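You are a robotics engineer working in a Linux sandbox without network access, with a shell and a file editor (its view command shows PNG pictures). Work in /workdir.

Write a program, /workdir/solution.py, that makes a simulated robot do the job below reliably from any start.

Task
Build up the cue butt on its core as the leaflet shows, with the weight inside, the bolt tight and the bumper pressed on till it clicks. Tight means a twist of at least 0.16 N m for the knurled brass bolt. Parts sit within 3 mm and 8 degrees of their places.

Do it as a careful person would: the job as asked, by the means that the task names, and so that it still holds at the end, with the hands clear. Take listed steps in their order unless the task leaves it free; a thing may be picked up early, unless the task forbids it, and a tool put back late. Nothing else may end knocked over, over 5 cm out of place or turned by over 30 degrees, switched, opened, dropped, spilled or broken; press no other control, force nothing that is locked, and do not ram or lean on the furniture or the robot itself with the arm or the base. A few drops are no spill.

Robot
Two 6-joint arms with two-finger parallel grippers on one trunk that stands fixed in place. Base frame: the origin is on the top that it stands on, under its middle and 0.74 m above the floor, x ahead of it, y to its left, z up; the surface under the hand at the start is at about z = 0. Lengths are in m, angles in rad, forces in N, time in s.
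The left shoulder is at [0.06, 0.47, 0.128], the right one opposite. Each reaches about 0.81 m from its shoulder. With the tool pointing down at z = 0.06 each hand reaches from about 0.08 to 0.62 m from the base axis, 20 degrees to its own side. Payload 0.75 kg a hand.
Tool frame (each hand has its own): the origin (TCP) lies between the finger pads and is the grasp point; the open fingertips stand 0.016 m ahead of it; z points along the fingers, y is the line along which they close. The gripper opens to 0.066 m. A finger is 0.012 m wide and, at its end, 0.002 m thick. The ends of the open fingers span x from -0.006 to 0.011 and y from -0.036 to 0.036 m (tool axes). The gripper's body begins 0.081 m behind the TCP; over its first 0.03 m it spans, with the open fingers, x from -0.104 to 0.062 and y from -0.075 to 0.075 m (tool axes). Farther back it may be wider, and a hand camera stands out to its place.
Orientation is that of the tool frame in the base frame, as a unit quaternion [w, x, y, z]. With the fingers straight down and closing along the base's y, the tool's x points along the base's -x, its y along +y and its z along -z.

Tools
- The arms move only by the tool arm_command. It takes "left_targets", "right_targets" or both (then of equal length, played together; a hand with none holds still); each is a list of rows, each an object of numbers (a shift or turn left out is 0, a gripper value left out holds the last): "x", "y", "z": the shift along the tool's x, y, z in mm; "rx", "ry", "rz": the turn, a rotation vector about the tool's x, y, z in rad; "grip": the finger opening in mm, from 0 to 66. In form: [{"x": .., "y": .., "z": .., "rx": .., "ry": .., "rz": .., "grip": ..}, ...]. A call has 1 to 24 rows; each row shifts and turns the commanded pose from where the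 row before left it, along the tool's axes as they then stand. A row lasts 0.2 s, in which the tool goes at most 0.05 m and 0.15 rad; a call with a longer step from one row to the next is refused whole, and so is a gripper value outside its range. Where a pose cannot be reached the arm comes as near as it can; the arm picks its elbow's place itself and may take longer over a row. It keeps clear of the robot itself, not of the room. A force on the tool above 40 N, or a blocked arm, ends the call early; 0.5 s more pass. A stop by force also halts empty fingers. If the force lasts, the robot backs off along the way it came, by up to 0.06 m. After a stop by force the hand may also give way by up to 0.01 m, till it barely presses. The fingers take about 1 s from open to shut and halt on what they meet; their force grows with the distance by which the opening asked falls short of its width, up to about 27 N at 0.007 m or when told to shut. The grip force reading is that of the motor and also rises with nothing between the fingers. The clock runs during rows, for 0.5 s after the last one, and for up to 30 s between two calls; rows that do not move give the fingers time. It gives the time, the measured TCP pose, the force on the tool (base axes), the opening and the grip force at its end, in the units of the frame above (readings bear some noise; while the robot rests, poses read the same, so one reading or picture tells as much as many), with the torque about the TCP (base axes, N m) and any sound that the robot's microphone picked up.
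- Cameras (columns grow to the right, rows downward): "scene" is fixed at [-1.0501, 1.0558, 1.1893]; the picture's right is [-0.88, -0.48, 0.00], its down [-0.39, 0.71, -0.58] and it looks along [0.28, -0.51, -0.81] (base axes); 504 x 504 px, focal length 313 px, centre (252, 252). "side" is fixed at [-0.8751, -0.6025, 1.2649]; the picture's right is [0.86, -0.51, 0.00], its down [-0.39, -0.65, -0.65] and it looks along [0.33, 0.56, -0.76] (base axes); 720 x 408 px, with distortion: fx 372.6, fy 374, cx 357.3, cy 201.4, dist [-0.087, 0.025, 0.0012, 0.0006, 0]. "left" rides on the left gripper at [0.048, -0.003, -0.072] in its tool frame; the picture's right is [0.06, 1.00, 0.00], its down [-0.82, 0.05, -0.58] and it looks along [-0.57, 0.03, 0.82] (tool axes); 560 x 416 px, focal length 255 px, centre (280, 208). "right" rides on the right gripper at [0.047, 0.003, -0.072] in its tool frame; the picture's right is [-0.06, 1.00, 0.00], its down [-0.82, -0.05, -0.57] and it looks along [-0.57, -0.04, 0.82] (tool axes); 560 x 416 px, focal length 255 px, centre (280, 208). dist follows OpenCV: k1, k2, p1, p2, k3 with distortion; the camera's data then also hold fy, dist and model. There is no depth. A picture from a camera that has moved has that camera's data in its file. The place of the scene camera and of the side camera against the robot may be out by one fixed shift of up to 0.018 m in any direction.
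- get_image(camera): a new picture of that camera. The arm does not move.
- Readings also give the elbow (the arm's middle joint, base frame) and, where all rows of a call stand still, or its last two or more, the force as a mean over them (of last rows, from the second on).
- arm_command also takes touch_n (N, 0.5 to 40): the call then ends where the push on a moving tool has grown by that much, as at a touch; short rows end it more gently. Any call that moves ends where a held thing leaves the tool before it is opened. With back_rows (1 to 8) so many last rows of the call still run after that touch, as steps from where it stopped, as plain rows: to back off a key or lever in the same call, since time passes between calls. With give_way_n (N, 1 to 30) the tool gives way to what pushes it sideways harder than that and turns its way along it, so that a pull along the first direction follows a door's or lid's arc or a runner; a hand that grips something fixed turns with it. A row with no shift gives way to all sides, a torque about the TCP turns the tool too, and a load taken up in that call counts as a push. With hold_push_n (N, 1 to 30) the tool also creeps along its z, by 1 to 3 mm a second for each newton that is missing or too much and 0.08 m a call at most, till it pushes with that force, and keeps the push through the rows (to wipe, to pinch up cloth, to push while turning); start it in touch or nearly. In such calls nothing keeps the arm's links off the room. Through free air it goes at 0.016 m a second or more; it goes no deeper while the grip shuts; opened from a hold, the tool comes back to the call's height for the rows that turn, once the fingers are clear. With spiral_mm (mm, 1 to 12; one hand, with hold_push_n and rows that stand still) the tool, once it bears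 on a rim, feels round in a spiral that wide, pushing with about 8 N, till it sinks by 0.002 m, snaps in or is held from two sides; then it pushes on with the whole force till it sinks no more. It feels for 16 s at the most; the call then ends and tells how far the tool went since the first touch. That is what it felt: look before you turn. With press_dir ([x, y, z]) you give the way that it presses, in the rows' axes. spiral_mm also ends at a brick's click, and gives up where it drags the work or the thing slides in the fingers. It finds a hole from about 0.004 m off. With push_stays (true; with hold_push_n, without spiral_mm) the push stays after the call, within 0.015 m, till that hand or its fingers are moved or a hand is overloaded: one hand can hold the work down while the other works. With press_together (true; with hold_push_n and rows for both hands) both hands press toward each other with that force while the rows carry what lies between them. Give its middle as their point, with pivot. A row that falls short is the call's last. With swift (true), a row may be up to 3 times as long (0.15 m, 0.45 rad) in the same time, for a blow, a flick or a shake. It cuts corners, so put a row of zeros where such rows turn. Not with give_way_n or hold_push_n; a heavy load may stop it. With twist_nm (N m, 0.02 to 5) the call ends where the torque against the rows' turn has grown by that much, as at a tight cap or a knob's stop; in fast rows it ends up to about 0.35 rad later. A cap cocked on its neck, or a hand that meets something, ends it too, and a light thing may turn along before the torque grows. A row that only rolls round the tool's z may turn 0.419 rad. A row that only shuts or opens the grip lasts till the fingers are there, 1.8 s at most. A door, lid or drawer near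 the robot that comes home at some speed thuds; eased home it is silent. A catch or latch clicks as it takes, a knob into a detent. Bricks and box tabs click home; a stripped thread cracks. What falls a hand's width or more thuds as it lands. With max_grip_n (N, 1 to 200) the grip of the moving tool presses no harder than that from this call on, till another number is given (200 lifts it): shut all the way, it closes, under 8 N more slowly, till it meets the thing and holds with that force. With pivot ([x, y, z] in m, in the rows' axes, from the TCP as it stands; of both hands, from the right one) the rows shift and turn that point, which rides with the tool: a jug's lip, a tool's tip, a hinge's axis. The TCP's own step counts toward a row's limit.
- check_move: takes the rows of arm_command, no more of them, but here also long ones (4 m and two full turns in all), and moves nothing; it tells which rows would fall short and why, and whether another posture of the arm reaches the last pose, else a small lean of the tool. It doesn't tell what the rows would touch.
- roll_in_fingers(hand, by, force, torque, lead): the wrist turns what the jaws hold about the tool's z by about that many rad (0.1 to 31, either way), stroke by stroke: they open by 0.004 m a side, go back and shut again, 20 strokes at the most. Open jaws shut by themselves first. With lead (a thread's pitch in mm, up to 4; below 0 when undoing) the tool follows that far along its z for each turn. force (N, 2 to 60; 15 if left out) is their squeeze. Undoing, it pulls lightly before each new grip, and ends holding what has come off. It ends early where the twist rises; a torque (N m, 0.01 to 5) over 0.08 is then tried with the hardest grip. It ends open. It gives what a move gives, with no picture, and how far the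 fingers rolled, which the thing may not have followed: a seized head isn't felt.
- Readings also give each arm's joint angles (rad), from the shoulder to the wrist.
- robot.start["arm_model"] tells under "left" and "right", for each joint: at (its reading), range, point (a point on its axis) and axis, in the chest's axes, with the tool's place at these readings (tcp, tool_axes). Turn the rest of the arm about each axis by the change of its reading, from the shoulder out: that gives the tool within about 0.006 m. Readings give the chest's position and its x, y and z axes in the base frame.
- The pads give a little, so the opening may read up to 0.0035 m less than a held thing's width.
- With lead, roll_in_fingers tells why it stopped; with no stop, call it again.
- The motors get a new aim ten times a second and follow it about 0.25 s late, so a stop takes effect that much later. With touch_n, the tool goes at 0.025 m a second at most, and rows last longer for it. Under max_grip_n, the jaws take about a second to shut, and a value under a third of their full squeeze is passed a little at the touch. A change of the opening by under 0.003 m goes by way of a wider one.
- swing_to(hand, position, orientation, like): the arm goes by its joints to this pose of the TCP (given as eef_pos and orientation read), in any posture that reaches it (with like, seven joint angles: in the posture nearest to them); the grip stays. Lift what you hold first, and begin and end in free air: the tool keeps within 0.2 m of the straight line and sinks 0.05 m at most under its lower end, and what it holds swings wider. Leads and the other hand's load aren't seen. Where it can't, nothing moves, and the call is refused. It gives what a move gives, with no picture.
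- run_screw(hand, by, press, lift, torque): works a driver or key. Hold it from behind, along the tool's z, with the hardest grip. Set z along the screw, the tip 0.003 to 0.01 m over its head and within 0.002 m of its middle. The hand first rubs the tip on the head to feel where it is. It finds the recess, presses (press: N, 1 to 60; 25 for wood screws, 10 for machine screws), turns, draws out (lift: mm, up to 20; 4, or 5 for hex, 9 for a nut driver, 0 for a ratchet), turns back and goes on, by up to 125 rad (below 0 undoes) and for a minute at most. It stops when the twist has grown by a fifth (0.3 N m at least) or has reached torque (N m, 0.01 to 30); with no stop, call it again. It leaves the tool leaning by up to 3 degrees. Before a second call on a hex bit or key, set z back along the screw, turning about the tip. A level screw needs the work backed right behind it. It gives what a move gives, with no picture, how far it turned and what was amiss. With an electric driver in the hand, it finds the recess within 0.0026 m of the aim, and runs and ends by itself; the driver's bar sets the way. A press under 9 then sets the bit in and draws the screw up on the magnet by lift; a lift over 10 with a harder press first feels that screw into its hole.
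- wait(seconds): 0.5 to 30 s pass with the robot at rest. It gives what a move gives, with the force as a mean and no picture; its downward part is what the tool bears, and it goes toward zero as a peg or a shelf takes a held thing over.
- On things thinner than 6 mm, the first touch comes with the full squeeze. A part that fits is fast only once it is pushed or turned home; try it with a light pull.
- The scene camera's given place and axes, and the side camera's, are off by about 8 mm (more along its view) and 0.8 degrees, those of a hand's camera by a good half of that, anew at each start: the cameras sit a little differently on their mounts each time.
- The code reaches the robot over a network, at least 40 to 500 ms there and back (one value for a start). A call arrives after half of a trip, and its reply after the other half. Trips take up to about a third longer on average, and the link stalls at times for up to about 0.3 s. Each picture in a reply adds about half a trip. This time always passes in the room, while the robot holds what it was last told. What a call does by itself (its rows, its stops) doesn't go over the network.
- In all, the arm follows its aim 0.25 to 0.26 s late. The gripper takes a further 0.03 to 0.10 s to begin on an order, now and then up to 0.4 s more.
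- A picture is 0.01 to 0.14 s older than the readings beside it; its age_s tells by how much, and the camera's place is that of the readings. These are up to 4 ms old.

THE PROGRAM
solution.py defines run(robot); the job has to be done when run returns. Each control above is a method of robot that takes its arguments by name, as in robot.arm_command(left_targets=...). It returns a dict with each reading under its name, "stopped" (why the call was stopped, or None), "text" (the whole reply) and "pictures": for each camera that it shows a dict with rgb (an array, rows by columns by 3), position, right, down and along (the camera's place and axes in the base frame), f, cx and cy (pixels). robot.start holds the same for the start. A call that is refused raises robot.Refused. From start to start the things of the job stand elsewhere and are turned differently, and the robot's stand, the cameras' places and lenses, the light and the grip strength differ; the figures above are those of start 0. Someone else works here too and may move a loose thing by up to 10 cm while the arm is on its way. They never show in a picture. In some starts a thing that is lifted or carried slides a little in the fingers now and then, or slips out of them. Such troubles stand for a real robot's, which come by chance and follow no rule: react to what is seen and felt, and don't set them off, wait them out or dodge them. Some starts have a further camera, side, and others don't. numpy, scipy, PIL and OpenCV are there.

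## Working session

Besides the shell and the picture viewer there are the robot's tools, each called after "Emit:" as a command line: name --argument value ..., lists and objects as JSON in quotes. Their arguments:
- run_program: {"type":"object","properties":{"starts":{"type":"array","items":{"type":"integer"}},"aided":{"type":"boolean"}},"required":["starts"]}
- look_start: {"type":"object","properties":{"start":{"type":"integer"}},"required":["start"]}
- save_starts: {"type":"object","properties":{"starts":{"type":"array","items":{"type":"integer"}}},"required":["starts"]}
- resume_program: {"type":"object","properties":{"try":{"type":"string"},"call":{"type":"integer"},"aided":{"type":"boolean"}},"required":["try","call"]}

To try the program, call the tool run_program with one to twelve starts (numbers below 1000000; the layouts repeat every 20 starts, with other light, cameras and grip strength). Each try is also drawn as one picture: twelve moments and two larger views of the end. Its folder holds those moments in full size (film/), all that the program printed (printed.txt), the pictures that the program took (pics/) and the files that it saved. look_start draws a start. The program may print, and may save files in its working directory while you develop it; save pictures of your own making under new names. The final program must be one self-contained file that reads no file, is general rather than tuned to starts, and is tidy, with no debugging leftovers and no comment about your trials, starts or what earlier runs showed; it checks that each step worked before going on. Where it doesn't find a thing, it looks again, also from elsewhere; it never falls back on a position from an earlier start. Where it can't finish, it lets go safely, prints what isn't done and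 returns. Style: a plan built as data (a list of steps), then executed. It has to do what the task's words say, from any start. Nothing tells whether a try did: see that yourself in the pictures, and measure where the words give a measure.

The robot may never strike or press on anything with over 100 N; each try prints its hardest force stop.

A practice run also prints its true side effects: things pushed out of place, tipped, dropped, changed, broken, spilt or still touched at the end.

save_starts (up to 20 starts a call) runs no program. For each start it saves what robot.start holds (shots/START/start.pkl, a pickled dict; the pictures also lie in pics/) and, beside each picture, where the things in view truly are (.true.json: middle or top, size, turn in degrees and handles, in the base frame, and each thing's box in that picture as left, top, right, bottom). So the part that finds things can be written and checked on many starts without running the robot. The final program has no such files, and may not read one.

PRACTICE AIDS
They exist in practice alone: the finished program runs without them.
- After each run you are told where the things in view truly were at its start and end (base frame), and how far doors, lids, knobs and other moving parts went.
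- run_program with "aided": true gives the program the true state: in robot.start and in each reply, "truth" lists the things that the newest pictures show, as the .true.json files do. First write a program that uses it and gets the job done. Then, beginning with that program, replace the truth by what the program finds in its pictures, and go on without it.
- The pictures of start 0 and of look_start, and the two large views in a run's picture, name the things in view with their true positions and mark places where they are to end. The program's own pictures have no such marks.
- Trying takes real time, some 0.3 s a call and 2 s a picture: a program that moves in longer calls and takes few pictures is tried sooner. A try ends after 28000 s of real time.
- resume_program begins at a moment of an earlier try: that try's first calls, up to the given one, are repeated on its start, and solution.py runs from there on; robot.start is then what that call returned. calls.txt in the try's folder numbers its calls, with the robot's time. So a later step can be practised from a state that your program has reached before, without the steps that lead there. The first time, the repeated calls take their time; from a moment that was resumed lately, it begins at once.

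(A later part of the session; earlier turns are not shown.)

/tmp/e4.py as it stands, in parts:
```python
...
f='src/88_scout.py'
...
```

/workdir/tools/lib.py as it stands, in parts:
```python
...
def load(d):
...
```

Emit:
run_program --starts '[101,108,117,104,107,113,114,116,118,106,110,103]' --aided false

```text
start 101: the program ran to its end; ended at 1327 s after 543 calls; force stops 0; side effects: none; picture: runs/027_start101/film.png
truly, at the start (base frame, m): butt core holder middle [0.187, -0.072, 0.092], turned -98.0 degrees; black ring middle [0.118, 0.055, 0.02], turned -90.0 degrees; checked ring middle [0.118, 0.118, 0.021], turned -90.0 degrees; black ring middle [0.183, 0.055, 0.02], turned -90.0 degrees; brown burl sleeve middle [0.239, 0.249, 0.025], turned 24.0 degrees; black ring middle [0.118, -0.175, 0.02], turned -90.0 degrees; checked ring middle [0.118, -0.238, 0.021], turned -90.0 degrees; black ring middle [0.183, -0.175, 0.02], turned -90.0 degrees; red ring middle [0.183, 0.118, 0.02], turned -90.0 degrees; white butt cap middle [0.276, 0.032, 0.015], turned -68.0 degrees; steel balance weight middle [0.291, 0.082, 0.02], turned -81.0 degrees; knurled brass bolt middle [0.171, -0.263, 0.022], turned -158.0 degrees; rubber bumper middle [0.06, -0.091, 0.014], turned 3.0 degrees; cue butt leaflet middle [0.44, 0.034, 0.133], turned -95.0 degrees; cue butt board middle [0.168, -0.06, 0.013], turned -90.0 degrees; blue ring middle [0.138, 0.181, 0.02], turned -90.0 degrees
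truly, at the end (base frame, m): butt core holder middle [0.187, -0.072, 0.092], turned -98.0 degrees; black ring middle [0.187, -0.072, 0.135], turned 25.0 degrees; checked ring middle [0.187, -0.072, 0.142], turned 14.0 degrees; black ring middle [0.187, -0.072, 0.148], turned -77.0 degrees; brown burl sleeve middle [0.187, -0.072, 0.108], turned -106.0 degrees; black ring middle [0.187, -0.072, 0.067], turned -112.0 degrees; checked ring middle [0.187, -0.072, 0.074], turned -150.0 degrees; black ring middle [0.187, -0.071, 0.08], turned 122.0 degrees; red ring middle [0.187, -0.072, 0.153], turned 10.0 degrees; white butt cap middle [0.187, -0.072, 0.166], turned 150.0 degrees; steel balance weight middle [0.187, -0.072, 0.139], turned 47.0 degrees; knurled brass bolt middle [0.187, -0.072, 0.175], turned 159.0 degrees; rubber bumper middle [0.187, -0.072, 0.185], turned 96.0 degrees
Done.

start 108: the program ran to its end; ended at 1318 s after 574 calls; force stops 0; side effects: none; picture: runs/027_start108/film.png
truly, at the start (base frame, m): butt core holder middle [0.308, 0.039, 0.092], turned -92.0 degrees; black ring middle [0.277, 0.156, 0.02], turned -92.0 degrees; checked ring middle [0.28, 0.219, 0.021], turned -92.0 degrees; black ring middle [0.342, 0.153, 0.02], turned -92.0 degrees; brown burl sleeve middle [0.389, 0.344, 0.016], turned -1.0 degrees; black ring middle [0.269, -0.074, 0.02], turned -92.0 degrees; checked ring middle [0.267, -0.137, 0.021], turned -92.0 degrees; black ring middle [0.334, -0.077, 0.02], turned -92.0 degrees; red ring middle [0.345, 0.216, 0.02], turned -92.0 degrees; white butt cap middle [0.085, -0.065, 0.01], turned 13.0 degrees; steel balance weight middle [0.143, 0.086, 0.02], turned 94.0 degrees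; knurled brass bolt middle [0.403, -0.269, 0.013], turned 115.0 degrees; rubber bumper middle [0.39, -0.105, 0.019], turned -118.0 degrees; cue butt board middle [0.323, 0.039, 0.013], turned -92.0 degrees; blue ring middle [0.302, 0.281, 0.02], turned -92.0 degrees; cue butt leaflet middle [0.58, 0.045, 0.133], turned -97.0 degrees
truly, at the end (base frame, m): butt core holder middle [0.303, 0.041, 0.092], turned -98.0 degrees; black ring middle [0.303, 0.04, 0.067], turned 98.0 degrees; checked ring middle [0.303, 0.041, 0.074], turned -58.0 degrees; brown burl sleeve middle [0.303, 0.041, 0.108], turned 8.0 degrees; black ring middle [0.303, 0.041, 0.135], turned 149.0 degrees; checked ring middle [0.303, 0.04, 0.142], turned 37.0 degrees; black ring middle [0.303, 0.04, 0.148], turned 97.0 degrees; red ring middle [0.303, 0.041, 0.153], turned -73.0 degrees; white butt cap middle [0.303, 0.041, 0.166], turned 65.0 degrees; steel balance weight middle [0.302, 0.041, 0.139], turned -111.0 degrees; knurled brass bolt middle [0.303, 0.041, 0.175], turned 137.0 degrees; rubber bumper middle [0.303, 0.041, 0.185], turned 5.0 degrees; blue ring middle [0.302, 0.281, 0.02], turned -92.0 degrees
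Done.

start 117: the program ran to its end; ended at 1447 s after 531 calls; force stops 0; side effects: none; picture: runs/027_start117/film.png
truly, at the start (base frame, m): butt core holder middle [0.203, -0.01, 0.092], turned -90.0 degrees; checked ring middle [0.168, 0.168, 0.021], turned -90.0 degrees; black ring middle [0.233, 0.105, 0.02], turned -90.0 degrees; brown burl sleeve middle [0.284, 0.328, 0.025], turned 114.0 degrees; black ring middle [0.168, -0.125, 0.02], turned -90.0 degrees; checked ring middle [0.168, -0.188, 0.021], turned -90.0 degrees; black ring middle [0.233, -0.125, 0.02], turned -90.0 degrees; white butt cap middle [0.061, -0.13, 0.01], turned -100.0 degrees; steel balance weight middle [0.149, -0.09, 0.029], turned 80.0 degrees; knurled brass bolt middle [0.218, -0.317, 0.013], turned 58.0 degrees; rubber bumper middle [0.329, 0.036, 0.013], turned 103.0 degrees; cue butt leaflet middle [0.492, 0.045, 0.133], turned -96.0 degrees; cue butt board middle [0.218, -0.01, 0.013], turned -90.0 degrees; blue ring middle [0.188, 0.231, 0.02], turned -90.0 degrees
truly, at the end (base frame, m): butt core holder middle [0.201, -0.008, 0.092], turned -91.0 degrees; black ring middle [0.201, -0.008, 0.08], turned -130.0 degrees; checked ring middle [0.202, -0.008, 0.074], turned -145.0 degrees; black ring middle [0.201, -0.008, 0.067], turned -50.0 degrees; brown burl sleeve middle [0.201, -0.009, 0.108], turned 179.0 degrees; black ring middle [0.202, -0.008, 0.148], turned -139.0 degrees; checked ring middle [0.201, -0.008, 0.142], turned 137.0 degrees; black ring middle [0.202, -0.008, 0.135], turned -169.0 degrees; red ring middle [0.201, -0.008, 0.153], turned -150.0 degrees; white butt cap middle [0.201, -0.008, 0.166], turned -18.0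 degrees; steel balance weight middle [0.201, -0.009, 0.139], turned -149.0 degrees; knurled brass bolt middle [0.201, -0.008, 0.175], turned -164.0 degrees; rubber bumper middle [0.201, -0.008, 0.185], turned -50.0 degrees; blue ring middle [0.188, 0.231, 0.02], turned -90.0 degrees
Done.

start 104: the program ran to its end; ended at 1957 s after 730 calls; force stops 0; side effects: none; picture: runs/027_start104/film.png
truly, at the start (base frame, m): butt core holder middle [0.203, -0.01, 0.092], turned -90.0 degrees; black ring middle [0.168, 0.105, 0.02], turned -90.0 degrees; black ring middle [0.233, 0.105, 0.02], turned -90.0 degrees; brown burl sleeve middle [0.056, 0.099, 0.025], turned 73.0 degrees; black ring middle [0.168, -0.125, 0.02], turned -90.0 degrees; checked ring middle [0.168, -0.188, 0.021], turned -90.0 degrees; black ring middle [0.233, -0.125, 0.02], turned -90.0 degrees; red ring middle [0.233, 0.168, 0.02], turned -90.0 degrees; white butt cap middle [0.323, -0.238, 0.015], turned -116.0 degrees; steel balance weight middle [0.261, -0.351, 0.02], turned 107.0 degrees; knurled brass bolt middle [0.302, -0.33, 0.013], turned -142.0 degrees; rubber bumper middle [0.353, -0.039, 0.011], turned 40.0 degrees; cue butt board middle [0.218, -0.01, 0.013], turned -90.0 degrees; cue butt leaflet middle [0.466, 0.107, 0.133], turned -91.0 degrees; blue ring middle [0.188, 0.231, 0.02], turned -90.0 degrees
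truly, at the end (base frame, m): butt core holder middle [0.202, -0.008, 0.092], turned -91.0 degrees; black ring middle [0.202, -0.008, 0.067], turned -140.0 degrees; checked ring middle [0.202, -0.008, 0.074], turned -172.0 degrees; black ring middle [0.202, -0.008, 0.08], turned -39.0 degrees; brown burl sleeve middle [0.202, -0.008, 0.108], turned 79.0 degrees; black ring middle [0.202, -0.008, 0.135], turned -135.0 degrees; checked ring middle [0.202, -0.008, 0.142], turned 82.0 degrees; black ring middle [0.202, -0.008, 0.148], turned 149.0 degrees; red ring middle [0.202, -0.008, 0.153], turned 157.0 degrees; white butt cap middle [0.202, -0.008, 0.166], turned -104.0 degrees; steel balance weight middle [0.202, -0.008, 0.139], turned -53.0 degrees; knurled brass bolt middle [0.202, -0.008, 0.175], turned 107.0 degrees; rubber bumper middle [0.202, -0.008, 0.186], turned -23.0 degrees; blue ring middle [0.188, 0.232, 0.02], turned -90.0 degrees
Setback (press the bumper on): the bumper keeps meeting the edge of the core
Done.

start 107: the program ran to its end; ended at 1302 s after 524 calls; force stops 0; side effects: none; picture: runs/027_start107/film.png
truly, at the start (base frame, m): butt core holder middle [0.153, 0.09, 0.092], turned -90.0 degrees; black ring middle [0.118, 0.205, 0.02], turned -90.0 degrees; checked ring middle [0.118, 0.268, 0.021], turned -90.0 degrees; black ring middle [0.183, 0.205, 0.02], turned -90.0 degrees; brown burl sleeve middle [0.185, 0.336, 0.034], turned 66.0 degrees; black ring middle [0.118, -0.025, 0.02], turned -90.0 degrees; checked ring middle [0.118, -0.088, 0.021], turned -90.0 degrees; black ring middle [0.183, -0.025, 0.02], turned -90.0 degrees; red ring middle [0.183, 0.268, 0.02], turned -90.0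 degrees; white butt cap middle [0.091, -0.236, 0.01], turned -6.0 degrees; steel balance weight middle [-0.074, -0.025, 0.02], turned 175.0 degrees; knurled brass bolt middle [0.058, -0.125, 0.013], turned -147.0 degrees; rubber bumper middle [0.27, -0.173, 0.014], turned 44.0 degrees; cue butt leaflet middle [0.422, 0.131, 0.133], turned -99.0 degrees; cue butt board middle [0.168, 0.09, 0.013], turned -90.0 degrees; blue ring middle [0.138, 0.331, 0.02], turned -90.0 degrees
truly, at the end (base frame, m): butt core holder middle [0.152, 0.091, 0.092], turned -90.0 degrees; checked ring middle [0.152, 0.091, 0.142], turned -19.0 degrees; brown burl sleeve middle [0.152, 0.091, 0.108], turned 174.0 degrees; black ring middle [0.152, 0.091, 0.148], turned -83.0 degrees; checked ring middle [0.152, 0.091, 0.074], turned 175.0 degrees; black ring middle [0.152, 0.091, 0.135], turned 55.0 degrees; red ring middle [0.153, 0.091, 0.153], turned 147.0 degrees; white butt cap middle [0.152, 0.091, 0.166], turned -125.0 degrees; steel balance weight middle [0.152, 0.091, 0.139], turned -178.0 degrees; knurled brass bolt middle [0.152, 0.091, 0.175], turned 90.0 degrees; rubber bumper middle [0.152, 0.091, 0.185], turned -64.0 degrees; blue ring middle [0.138, 0.331, 0.02], turned -90.0 degrees; cue butt leaflet middle [0.422, 0.131, 0.133], turned -99.0 degrees
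Done.

start 113: the program ran to its end; ended at 1242 s after 528 calls; force stops 0; side effects: none; picture: runs/027_start113/film.png
truly, at the start (base frame, m): butt core holder middle [0.303, 0.04, 0.092], turned -90.0 degrees; black ring middle [0.268, 0.155, 0.02], turned -90.0 degrees; checked ring middle [0.268, 0.218, 0.021], turned -90.0 degrees; black ring middle [0.333, 0.155, 0.02], turned -90.0 degrees; brown burl sleeve middle [0.138, 0.05, 0.025], turned -158.0 degrees; black ring middle [0.268, -0.075, 0.02], turned -90.0 degrees; checked ring middle [0.268, -0.138, 0.021], turned -90.0 degrees; black ring middle [0.333, -0.075, 0.02], turned -90.0 degrees; red ring middle [0.333, 0.218, 0.02], turned -90.0 degrees; white butt cap middle [0.202, 0.025, 0.01], turned 17.0 degrees; steel balance weight middle [0.436, 0.0, 0.005], turned 90.0 degrees; knurled brass bolt middle [0.201, -0.118, 0.013], turned 48.0 degrees; rubber bumper middle [0.314, -0.282, 0.009], turned -143.0 degrees; cue butt board middle [0.318, 0.04, 0.013], turned -90.0 degrees; blue ring middle [0.288, 0.281, 0.02], turned -90.0 degrees; cue butt leaflet middle [0.576, 0.133, 0.133], turned -80.0 degrees
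truly, at the end (base frame, m): butt core holder middle [0.302, 0.041, 0.092], turned -90.0 degrees; black ring middle [0.302, 0.041, 0.067], turned 153.0 degrees; checked ring middle [0.302, 0.041, 0.074], turned -123.0 degrees; black ring middle [0.302, 0.041, 0.08], turned -138.0 degrees; brown burl sleeve middle [0.302, 0.041, 0.108], turned -147.0 degrees; black ring middle [0.301, 0.041, 0.135], turned 179.0 degrees; checked ring middle [0.302, 0.041, 0.142], turned 44.0 degrees; black ring middle [0.302, 0.041, 0.148], turned 163.0 degrees; red ring middle [0.302, 0.041, 0.153], turned -106.0 degrees; white butt cap middle [0.302, 0.041, 0.166], turned 26.0 degrees; knurled brass bolt middle [0.302, 0.041, 0.175], turned -42.0 degrees; rubber bumper middle [0.302, 0.041, 0.186], turned -10.0 degrees; blue ring middle [0.288, 0.281, 0.02], turned -90.0 degrees
Done.

start 114: the program ran to its end; ended at 1597 s after 676 calls; force stops 0; side effects: none; picture: runs/027_start114/film.png
truly, at the start (base frame, m): butt core holder middle [0.303, 0.04, 0.092], turned -90.0 degrees; checked ring middle [0.268, 0.218, 0.021], turned -90.0 degrees; black ring middle [0.333, 0.155, 0.02], turned -90.0 degrees; brown burl sleeve middle [0.401, 0.082, 0.034], turned 45.0 degrees; black ring middle [0.268, -0.075, 0.02], turned -90.0 degrees; checked ring middle [0.268, -0.138, 0.021], turned -90.0 degrees; black ring middle [0.333, -0.075, 0.02], turned -90.0 degrees; red ring middle [0.333, 0.218, 0.02], turned -90.0 degrees; white butt cap middle [0.344, -0.24, 0.015], turned 179.0 degrees; steel balance weight middle [0.436, -0.134, 0.005], turned 90.0 degrees; knurled brass bolt middle [0.424, -0.207, 0.013], turned -147.0 degrees; rubber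 bumper middle [0.152, -0.245, 0.009], turned 127.0 degrees; cue butt board middle [0.318, 0.04, 0.013], turned -90.0 degrees; cue butt leaflet middle [0.595, 0.012, 0.133], turned -90.0 degrees; blue ring middle [0.288, 0.281, 0.02], turned -90.0 degrees
truly, at the end (base frame, m): butt core holder middle [0.302, 0.041, 0.092], turned -91.0 degrees; black ring middle [0.302, 0.041, 0.067], turned -142.0 degrees; checked ring middle [0.302, 0.042, 0.074], turned -136.0 degrees; black ring middle [0.302, 0.042, 0.08], turned -5.0 degrees; brown burl sleeve middle [0.302, 0.042, 0.108], turned 110.0 degrees; black ring middle [0.302, 0.041, 0.135], turned -180.0 degrees; checked ring middle [0.302, 0.041, 0.142], turned 71.0 degrees; black ring middle [0.302, 0.041, 0.148], turned 176.0 degrees; red ring middle [0.302, 0.041, 0.153], turned 173.0 degrees; white butt cap middle [0.302, 0.041, 0.166], turned 113.0 degrees; steel balance weight middle [0.302, 0.042, 0.139], turned -12.0 degrees; knurled brass bolt middle [0.302, 0.041, 0.175], turned -144.0 degrees; rubber bumper middle [0.302, 0.041, 0.185], turned 16.0 degrees; blue ring middle [0.288, 0.281, 0.02], turned -90.0 degrees
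Done.

start 116: the program ran to its end; ended at 1467 s after 532 calls; force stops 0; side effects: none; picture: runs/027_start116/film.png
truly, at the start (base frame, m): butt core holder middle [0.203, -0.06, 0.092], turned -90.0 degrees; checked ring middle [0.168, 0.118, 0.021], turned -90.0 degrees; brown burl sleeve middle [0.354, 0.019, 0.015], turned -177.0 degrees; black ring middle [0.233, -0.175, 0.02], turned -90.0 degrees; white butt cap middle [0.114, -0.204, 0.016], turned -59.0 degrees; knurled brass bolt middle [0.285, -0.393, 0.013], turned 106.0 degrees; rubber bumper middle [0.294, -0.34, 0.014], turned -50.0 degrees; cue butt leaflet middle [0.5, -0.074, 0.133], turned -93.0 degrees; cue butt board middle [0.218, -0.06, 0.013], turned -90.0 degrees
truly, at the end (base frame, m): butt core holder middle [0.203, -0.059, 0.092], turned -90.0 degrees; black ring middle [0.203, -0.059, 0.135], turned -174.0 degrees; checked ring middle [0.203, -0.059, 0.142], turned 102.0 degrees; black ring middle [0.203, -0.059, 0.148], turned -158.0 degrees; brown burl sleeve middle [0.203, -0.059, 0.108], turned 12.0 degrees; checked ring middle [0.203, -0.06, 0.074], turned -113.0 degrees; red ring middle [0.203, -0.059, 0.153], turned 29.0 degrees; white butt cap middle [0.203, -0.059, 0.166], turned 147.0 degrees; rubber bumper middle [0.203, -0.059, 0.185], turned -171.0 degrees; blue ring middle [0.188, 0.181, 0.02], turned -90.0 degrees
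Done.

start 118: the program ran to its end; ended at 1577 s after 583 calls; force stops 0; side effects: none; picture: runs/027_start118/film.png
truly, at the start (base frame, m): butt core holder middle [0.303, 0.04, 0.092], turned -90.0 degrees; black ring middle [0.268, 0.155, 0.02], turned -90.0 degrees; checked ring middle [0.268, 0.218, 0.021], turned -90.0 degrees; black ring middle [0.333, 0.155, 0.02], turned -90.0 degrees; brown burl sleeve middle [0.148, 0.138, 0.025], turned -175.0 degrees; black ring middle [0.268, -0.075, 0.02], turned -90.0 degrees; checked ring middle [0.268, -0.138, 0.021], turned -90.0 degrees; black ring middle [0.333, -0.075, 0.02], turned -90.0 degrees; red ring middle [0.333, 0.218, 0.02], turned -90.0 degrees; white butt cap middle [0.188, -0.002, 0.01], turned -140.0 degrees; steel balance weight middle [0.108, -0.077, 0.02], turned -101.0 degrees; knurled brass bolt middle [0.432, -0.191, 0.012], turned -90.0 degrees; rubber bumper middle [0.449, -0.254, 0.009], turned -174.0 degrees; cue butt board middle [0.318, 0.04, 0.013], turned -90.0 degrees; cue butt leaflet middle [0.561, 0.044, 0.133], turned -88.0 degrees; blue ring middle [0.288, 0.281, 0.02], turned -90.0 degrees
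truly, at the end (base frame, m): butt core holder middle [0.299, 0.042, 0.092], turned -94.0 degrees; black ring middle [0.298, 0.042, 0.067], turned 35.0 degrees; checked ring middle [0.299, 0.042, 0.074], turned 74.0 degrees; black ring middle [0.299, 0.042, 0.08], turned -81.0 degrees; brown burl sleeve middle [0.298, 0.042, 0.108], turned 31.0 degrees; black ring middle [0.299, 0.042, 0.135], turned 176.0 degrees; checked ring middle [0.299, 0.043, 0.142], turned 40.0 degrees; black ring middle [0.299, 0.042, 0.148], turned -74.0 degrees; red ring middle [0.299, 0.043, 0.153], turned -110.0 degrees; white butt cap middle [0.299, 0.042, 0.166], turned -89.0 degrees; steel balance weight middle [0.299, 0.042, 0.139], turned 92.0 degrees; knurled brass bolt middle [0.299, 0.042, 0.175], turned -148.0 degrees; rubber bumper middle [0.299, 0.042, 0.185], turned 128.0 degrees; blue ring middle [0.288, 0.281, 0.02], turned -90.0 degrees
Setback (slide part 7, a black ring, onto the core): the left arm stopped short (stopped in row 12 (left hand): the held thing left the tool; the command
Done.

start 106: the program ran to its end; ended at 1678 s after 627 calls; force stops 0; side effects: none; picture: runs/027_start106/film.png
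truly, at the start (base frame, m): butt core holder middle [0.158, 0.082, 0.092], turned -90.0 degrees; checked ring middle [0.124, 0.26, 0.021], turned -90.0 degrees; brown burl sleeve middle [0.167, 0.38, 0.025], turned 134.0 degrees; black ring middle [0.122, -0.033, 0.02], turned -90.0 degrees; checked ring middle [0.122, -0.096, 0.021], turned -90.0 degrees; black ring middle [0.187, -0.033, 0.02], turned -90.0 degrees; white butt cap middle [0.234, -0.183, 0.019], turned -47.0 degrees; steel balance weight middle [0.262, 0.079, 0.029], turned 124.0 degrees; knurled brass bolt middle [0.257, -0.098, 0.022], turned -44.0 degrees; rubber bumper middle [0.316, -0.146, 0.009], turned -45.0 degrees; cue butt leaflet middle [0.442, 0.158, 0.133], turned -100.0 degrees; cue butt board middle [0.173, 0.082, 0.013], turned -90.0 degrees
truly, at the end (base frame, m): butt core holder middle [0.156, 0.083, 0.092], turned -92.0 degrees; black ring middle [0.156, 0.083, 0.067], turned -91.0 degrees; checked ring middle [0.156, 0.083, 0.142], turned -15.0 degrees; black ring middle [0.156, 0.083, 0.08], turned -69.0 degrees; brown burl sleeve middle [0.156, 0.083, 0.108], turned 175.0 degrees; black ring middle [0.156, 0.083, 0.148], turned -124.0 degrees; checked ring middle [0.156, 0.083, 0.074], turned 3.0 degrees; black ring middle [0.156, 0.083, 0.135], turned 89.0 degrees; red ring middle [0.156, 0.083, 0.153], turned -23.0 degrees; white butt cap middle [0.156, 0.083, 0.166], turned -14.0 degrees; knurled brass bolt middle [0.156, 0.083, 0.175], turned 135.0 degrees; rubber bumper middle [0.156, 0.083, 0.185], turned 130.0 degrees; cue butt leaflet middle [0.442, 0.158, 0.133], turned -100.0 degrees
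Done.

start 110: the program ran to its end; ended at 1509 s after 588 calls; force stops 0; side effects: none; picture: runs/027_start110/film.png
truly, at the start (base frame, m): butt core holder middle [0.262, 0.053, 0.092], turned 169.0 degrees; black ring middle [0.268, 0.159, 0.02], turned -90.0 degrees; checked ring middle [0.268, 0.222, 0.021], turned -90.0 degrees; black ring middle [0.333, 0.16, 0.02], turned -90.0 degrees; brown burl sleeve middle [0.402, 0.009, 0.034], turned -145.0 degrees; black ring middle [0.269, -0.071, 0.02], turned -90.0 degrees; checked ring middle [0.269, -0.134, 0.021], turned -90.0 degrees; black ring middle [0.334, -0.07, 0.02], turned -90.0 degrees; red ring middle [0.333, 0.223, 0.02], turned -90.0 degrees; white butt cap middle [0.409, -0.214, 0.019], turned 12.0 degrees; steel balance weight middle [0.366, -0.27, 0.02], turned 95.0 degrees; knurled brass bolt middle [0.375, -0.239, 0.01], turned 33.0 degrees; rubber bumper middle [0.396, -0.162, 0.018], turned 178.0 degrees; cue butt board middle [0.318, 0.045, 0.013], turned -90.0 degrees; blue ring middle [0.288, 0.285, 0.02], turned -90.0 degrees; cue butt leaflet middle [0.558, -0.028, 0.133], turned -85.0 degrees
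truly, at the end (base frame, m): butt core holder middle [0.263, 0.055, 0.092], turned 170.0 degrees; black ring middle [0.263, 0.055, 0.067], turned 119.0 degrees; checked ring middle [0.263, 0.055, 0.074], turned 112.0 degrees; black ring middle [0.263, 0.054, 0.08], turned 70.0 degrees; brown burl sleeve middle [0.263, 0.055, 0.108], turned 125.0 degrees; black ring middle [0.262, 0.055, 0.148], turned 149.0 degrees; checked ring middle [0.263, 0.055, 0.142], turned 45.0 degrees; black ring middle [0.263, 0.055, 0.135], turned 179.0 degrees; red ring middle [0.263, 0.055, 0.153], turned -122.0 degrees; white butt cap middle [0.263, 0.055, 0.166], turned -5.0 degrees; steel balance weight middle [0.262, 0.055, 0.139], turned 99.0 degrees; knurled brass bolt middle [0.263, 0.055, 0.175], turned 131.0 degrees; rubber bumper middle [0.263, 0.055, 0.185], turned -135.0 degrees; blue ring middle [0.288, 0.286, 0.02], turned -90.0 degrees
Setback (stand the bolt in the core): the right arm stopped short (stopped in row 8 (right hand): the held thing left the tool; the comman
Setback (stand the bolt in the core): the right arm stopped short (stopped in row 11 (right hand): the held thing left the tool; the comma
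Done.

start 103: the program ran to its end; ended at 1282 s after 557 calls; force stops 0; side effects: none; picture: runs/027_start103/film.png
truly, at the start (base frame, m): butt core holder middle [0.075, -0.27, 0.083], turned 178.0 degrees; black ring middle [0.118, 0.205, 0.02], turned -90.0 degrees; checked ring middle [0.118, 0.268, 0.021], turned -90.0 degrees; black ring middle [0.183, 0.205, 0.02], turned -90.0 degrees; brown burl sleeve middle [0.161, 0.047, 0.034], turned 96.0 degrees; black ring middle [0.118, -0.025, 0.02], turned -90.0 degrees; checked ring middle [0.118, -0.088, 0.021], turned -90.0 degrees; black ring middle [0.183, -0.025, 0.02], turned -90.0 degrees; red ring middle [0.183, 0.268, 0.02], turned -90.0 degrees; white butt cap middle [0.238, -0.116, 0.019], turned 167.0 degrees; knurled brass bolt middle [0.237, 0.086, 0.022], turned -160.0 degrees; rubber bumper middle [0.277, -0.239, 0.009], turned -98.0 degrees; blue ring middle [0.138, 0.331, 0.02], turned -90.0 degrees; cue butt leaflet middle [0.454, 0.13, 0.133], turned -93.0 degrees
truly, at the end (base frame, m): butt core holder middle [0.075, -0.27, 0.083], turned 178.0 degrees; checked ring middle [0.075, -0.269, 0.133], turned 167.0 degrees; brown burl sleeve middle [0.075, -0.269, 0.099], turned -17.0 degrees; black ring middle [0.076, -0.269, 0.071], turned -62.0 degrees; checked ring middle [0.075, -0.27, 0.065], turned -48.0 degrees; black ring middle [0.075, -0.269, 0.058], turned -118.0 degrees; white butt cap middle [0.075, -0.27, 0.157], turned 171.0 degrees; knurled brass bolt middle [0.075, -0.27, 0.166], turned 86.0 degrees; rubber bumper middle [0.075, -0.27, 0.176], turned 175.0 degrees; blue ring middle [0.138, 0.331, 0.02], turned -90.0 degrees; cue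 butt leaflet middle [0.454, 0.13, 0.133], turned -93.0 degrees
Done.
```

```bash
cd /workdir; ls runs/027_start113 runs/027_start113/film | tr '\n' ' '; ls runs/027_start113/pics | tail -3; cat runs/027_start113/pics/$(ls runs/027_start113/pics | grep json | tail -1) | head -c 600; echo; tail -3 runs/027_start113/calls.txt; grep -c . runs/027_start113/calls.txt; cut -d' ' -f4- runs/027_start113/calls.txt | sort | uniq -c | head
```

```text
runs/027_start113: calls.txt film film.png pics printed.txt solution.py  runs/027_start113/film: 00_0s.png 01_39s.png 02_64s.png 03_122s.png 04_193s.png 05_306s.png 06_379s.png 07_530s.png 08_656s.png 09_904s.png 10_1063s.png 11_1242s.png 572_right.png
577_right.json
577_right.png
{"position": [0.2245, -0.0294, 0.333], "right": [-0.6727, 0.7398, -0.0141], "down": [0.445, 0.4198, 0.791], "along": [0.591, 0.5259, -0.6116], "f": 254.7, "cx": 280.0, "cy": 208.0, "age_s": 0.034}
526 1235.1 s get_image
527 1240.9 s arm_command
528 1242.1 s arm_command
528
    388 arm_command
    138 get_image
      2 swing_to
```

View /workdir/runs/027_start116/film.png

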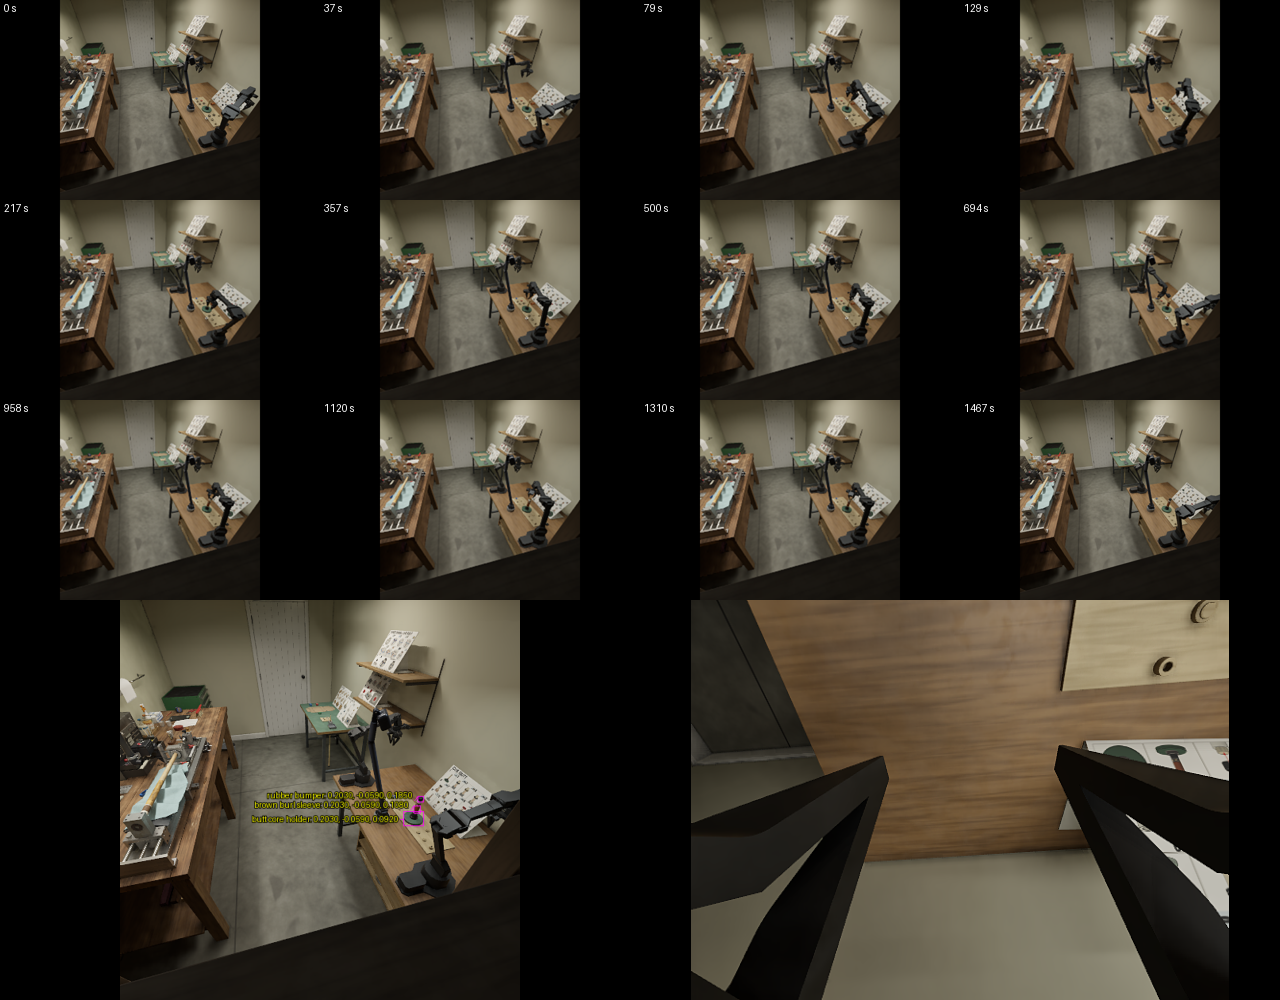

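```bash
cd /workdir; cat > tools/t72.py <<'E'
# t72.py RUN start:x:y[:z0] ... : bore, bolt and end crops from the program's own pictures
import sys,glob,json,os,cv2,numpy as np
run=sys.argv[1]; cols=[]
def crop(f,c,p,size,out):
    d=p-np.array(c['position']); z=d@c['along']; u=c['f']*(d@c['right'])/z+c['cx']; v=c['f']*(d@c['down'])/z+c['cy']
    w,h=[int(s*c['f']/z) for s in size]; im=cv2.getRectSubPix(cv2.imread(f[:-5]+'.png'),(w,h),(float(u),float(v)))
    return (255*(cv2.resize(im,out,interpolation=cv2.INTER_CUBIC)/255)**.7).astype(np.uint8)
for a in sys.argv[2:]:
    n,x,y,*z=a.split(':'); top=np.array([float(x),float(y),.174-(.009 if z else 0)])
    F=sorted(glob.glob(f'runs/{run}_start{n}/pics/*.json'),key=lambda f:int(os.path.basename(f).split('_')[0])); C=[json.load(open(f)) for f in F]
    D=[np.array(c['position'])-top for c in C]
    bore=[i for i,d in enumerate(D) if .125<np.linalg.norm(d)<.16 and np.hypot(*d[:2])<.25*d[2] and -d@C[i]['along']>.8*np.linalg.norm(d) and 'scene' not in F[i]]
    # the strokes' pictures: a long run of pictures from nearly one place, close over the top
    near=[i for i,d in enumerate(D) if i>(bore[0] if bore else 0) and .09<d[2]<.135 and .035<np.hypot(*d[:2])<.062]
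    st=[i for i in near if all(i-k in near and np.linalg.norm(D[i]-D[i-k])<.012 for k in range(1,5))]
    ims=[crop(F[bore[-1]],C[bore[-1]],top,(.05,.05),(190,190)) if bore else np.zeros((190,190,3),np.uint8)]
    ims.append(crop(F[st[-1]],C[st[-1]],top+[0,0,.005],(.06,.06),(190,190)) if st else np.zeros((190,190,3),np.uint8))
    ims.append(crop(F[-1],C[-1],top-[0,0,.035],(.13,.17),(190,250)))
    col=np.vstack(ims); cv2.putText(col,n,(3,16),0,.6,(0,255,255),2); cols.append(col); print(n,len(bore),len(st)+4)
cols+=[0*cols[0]]*(-len(cols)%6); cv2.imwrite('v/a.png',np.vstack([np.hstack(cols[i:i+6]) for i in range(0,len(cols),6)]))
E
python tools/t72.py 027 101:.187:-.072 108:.305:.04 117:.202:-.009 104:.202:-.009 107:.152:.091 113:.302:.041 114:.302:.041 116:.203:-.059 118:.3:.041 106:.157:.083 110:.263:.055 103:.075:-.27:1 | tr '\n' ';'
```

```text
101 3 9;108 1 11;117 4 8;104 3 8;107 1 8;113 2 8;114 6 12;116 1 9;118 4 8;106 4 8;110 1 8;103 2 9;
```

View /workdir/v/a.png

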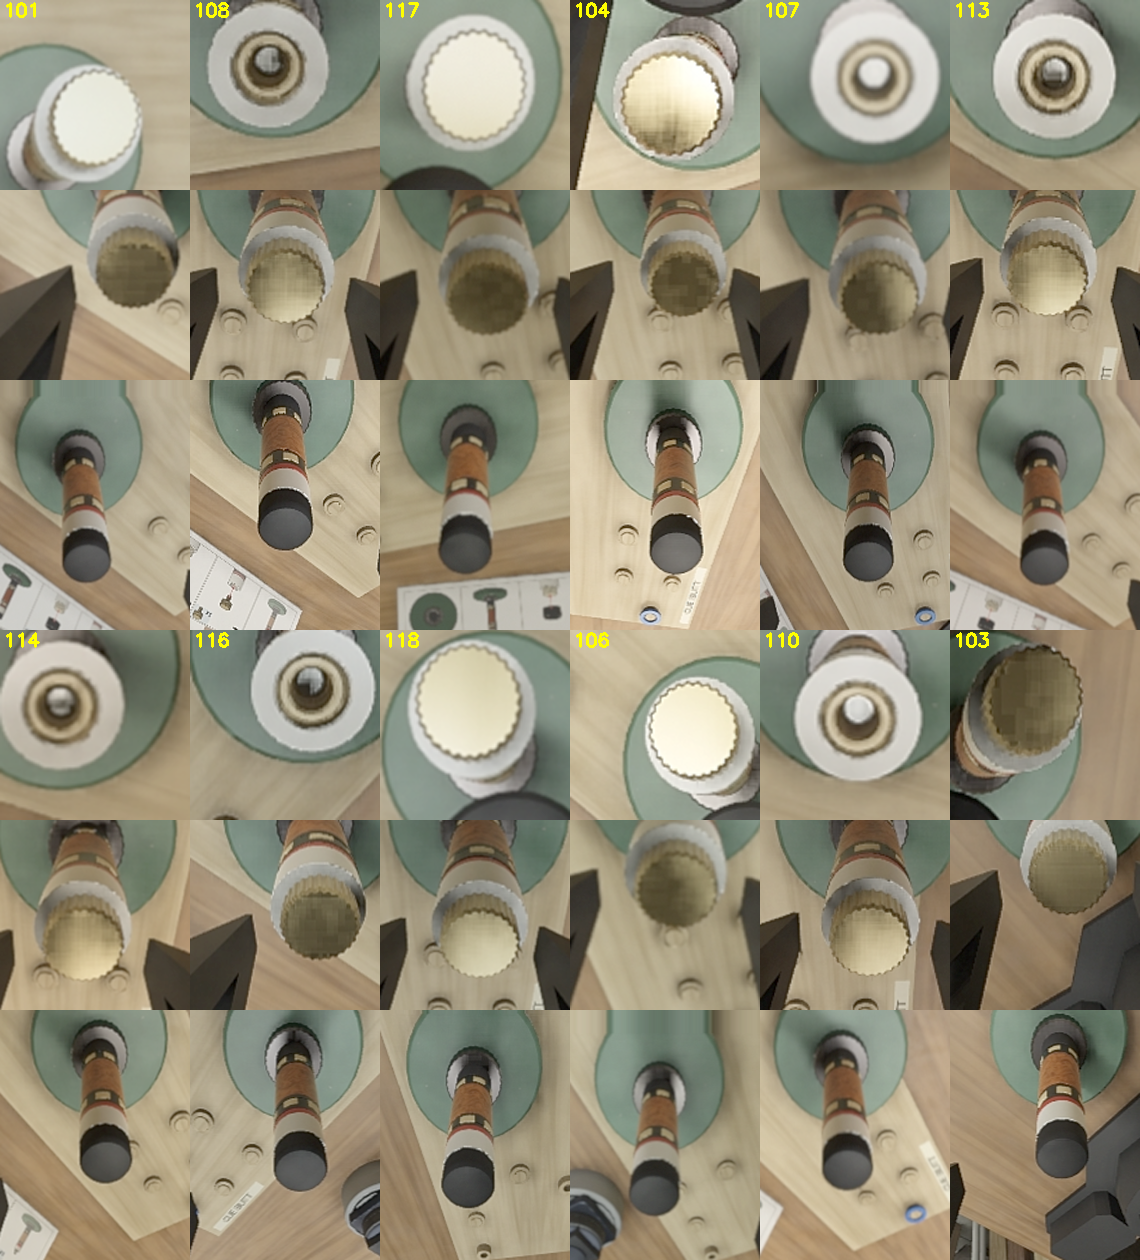

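```bash
cd /workdir; sed -i 's/ims=\[crop(F\[bore\[-1\]\],C\[bore\[-1\]\]/bore=[i for i in bore if not st or i<st[0]]; ims=[crop(F[bore[-1]],C[bore[-1]]/' tools/t72.py; python tools/t72.py 027 101:.187:-.072 117:.202:-.009 104:.202:-.009 118:.3:.041 106:.157:.083 103:.075:-.27:1 | tr '\n' ';'; python - <<'E'
import cv2
im=cv2.imread('/workdir/v/a.png'); cv2.imwrite('/workdir/v/a.png',im[:190])
E
for s in 118 110; do echo $s; grep -n swing_to runs/027_start$s/calls.txt | cut -d: -f2 | tr '\n' ';'; done
```

```text
101 1 9;117 2 8;104 1 8;118 3 8;106 2 8;103 1 9;118
1 0.9 s swing_to;2 1.9 s swing_to;289 856.6 s swing_to;291 859.5 s swing_to;110
1 0.9 s swing_to;2 1.9 s swing_to;383 1015.8 s swing_to;386 1020.3 s swing_to;407 1076.2 s swing_to;410 1081.6 s swing_to;
```

View /workdir/v/a.png

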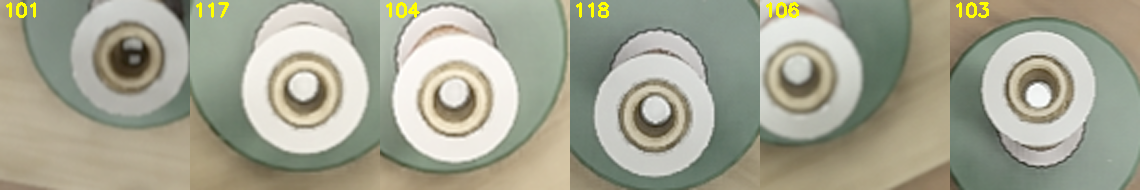

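```bash
cd /workdir; cat > tools/t73.py <<'E'
# t73.py run_start first last : the program's pictures between two calls
import sys,glob,os,cv2,numpy as np
d='runs/'+sys.argv[1]; calls=[int(l.split()[0]) for l in open(d+'/calls.txt') if 'get_image' in l]
F=sorted(glob.glob(d+'/pics/*.png'),key=lambda f:int(os.path.basename(f).split('_')[0])); F=F[len(F)-len(calls):]
ims=[]
for n,f in zip(calls,F):
    if int(sys.argv[2])<=n<=int(sys.argv[3]):
        im=cv2.resize(cv2.imread(f),None,fx=.55,fy=.55,interpolation=cv2.INTER_AREA); im=(255*(im/255)**.75).astype(np.uint8); cv2.putText(im,str(n),(3,16),0,.6,(0,255,255),2); ims.append(im)
ims+=[0*ims[0]]*(-len(ims)%4); cv2.imwrite(sys.argv[4] if len(sys.argv)>4 else 'v/a.png',np.vstack([np.hstack(ims[i:i+4]) for i in range(0,len(ims),4)])); print(len(F),len(calls),len(ims))
E
python tools/t73.py 027_start110 372 432; python tools/t73.py 027_start118 276 312 v/b.png
```

```text
156 156 24
158 158 12
```

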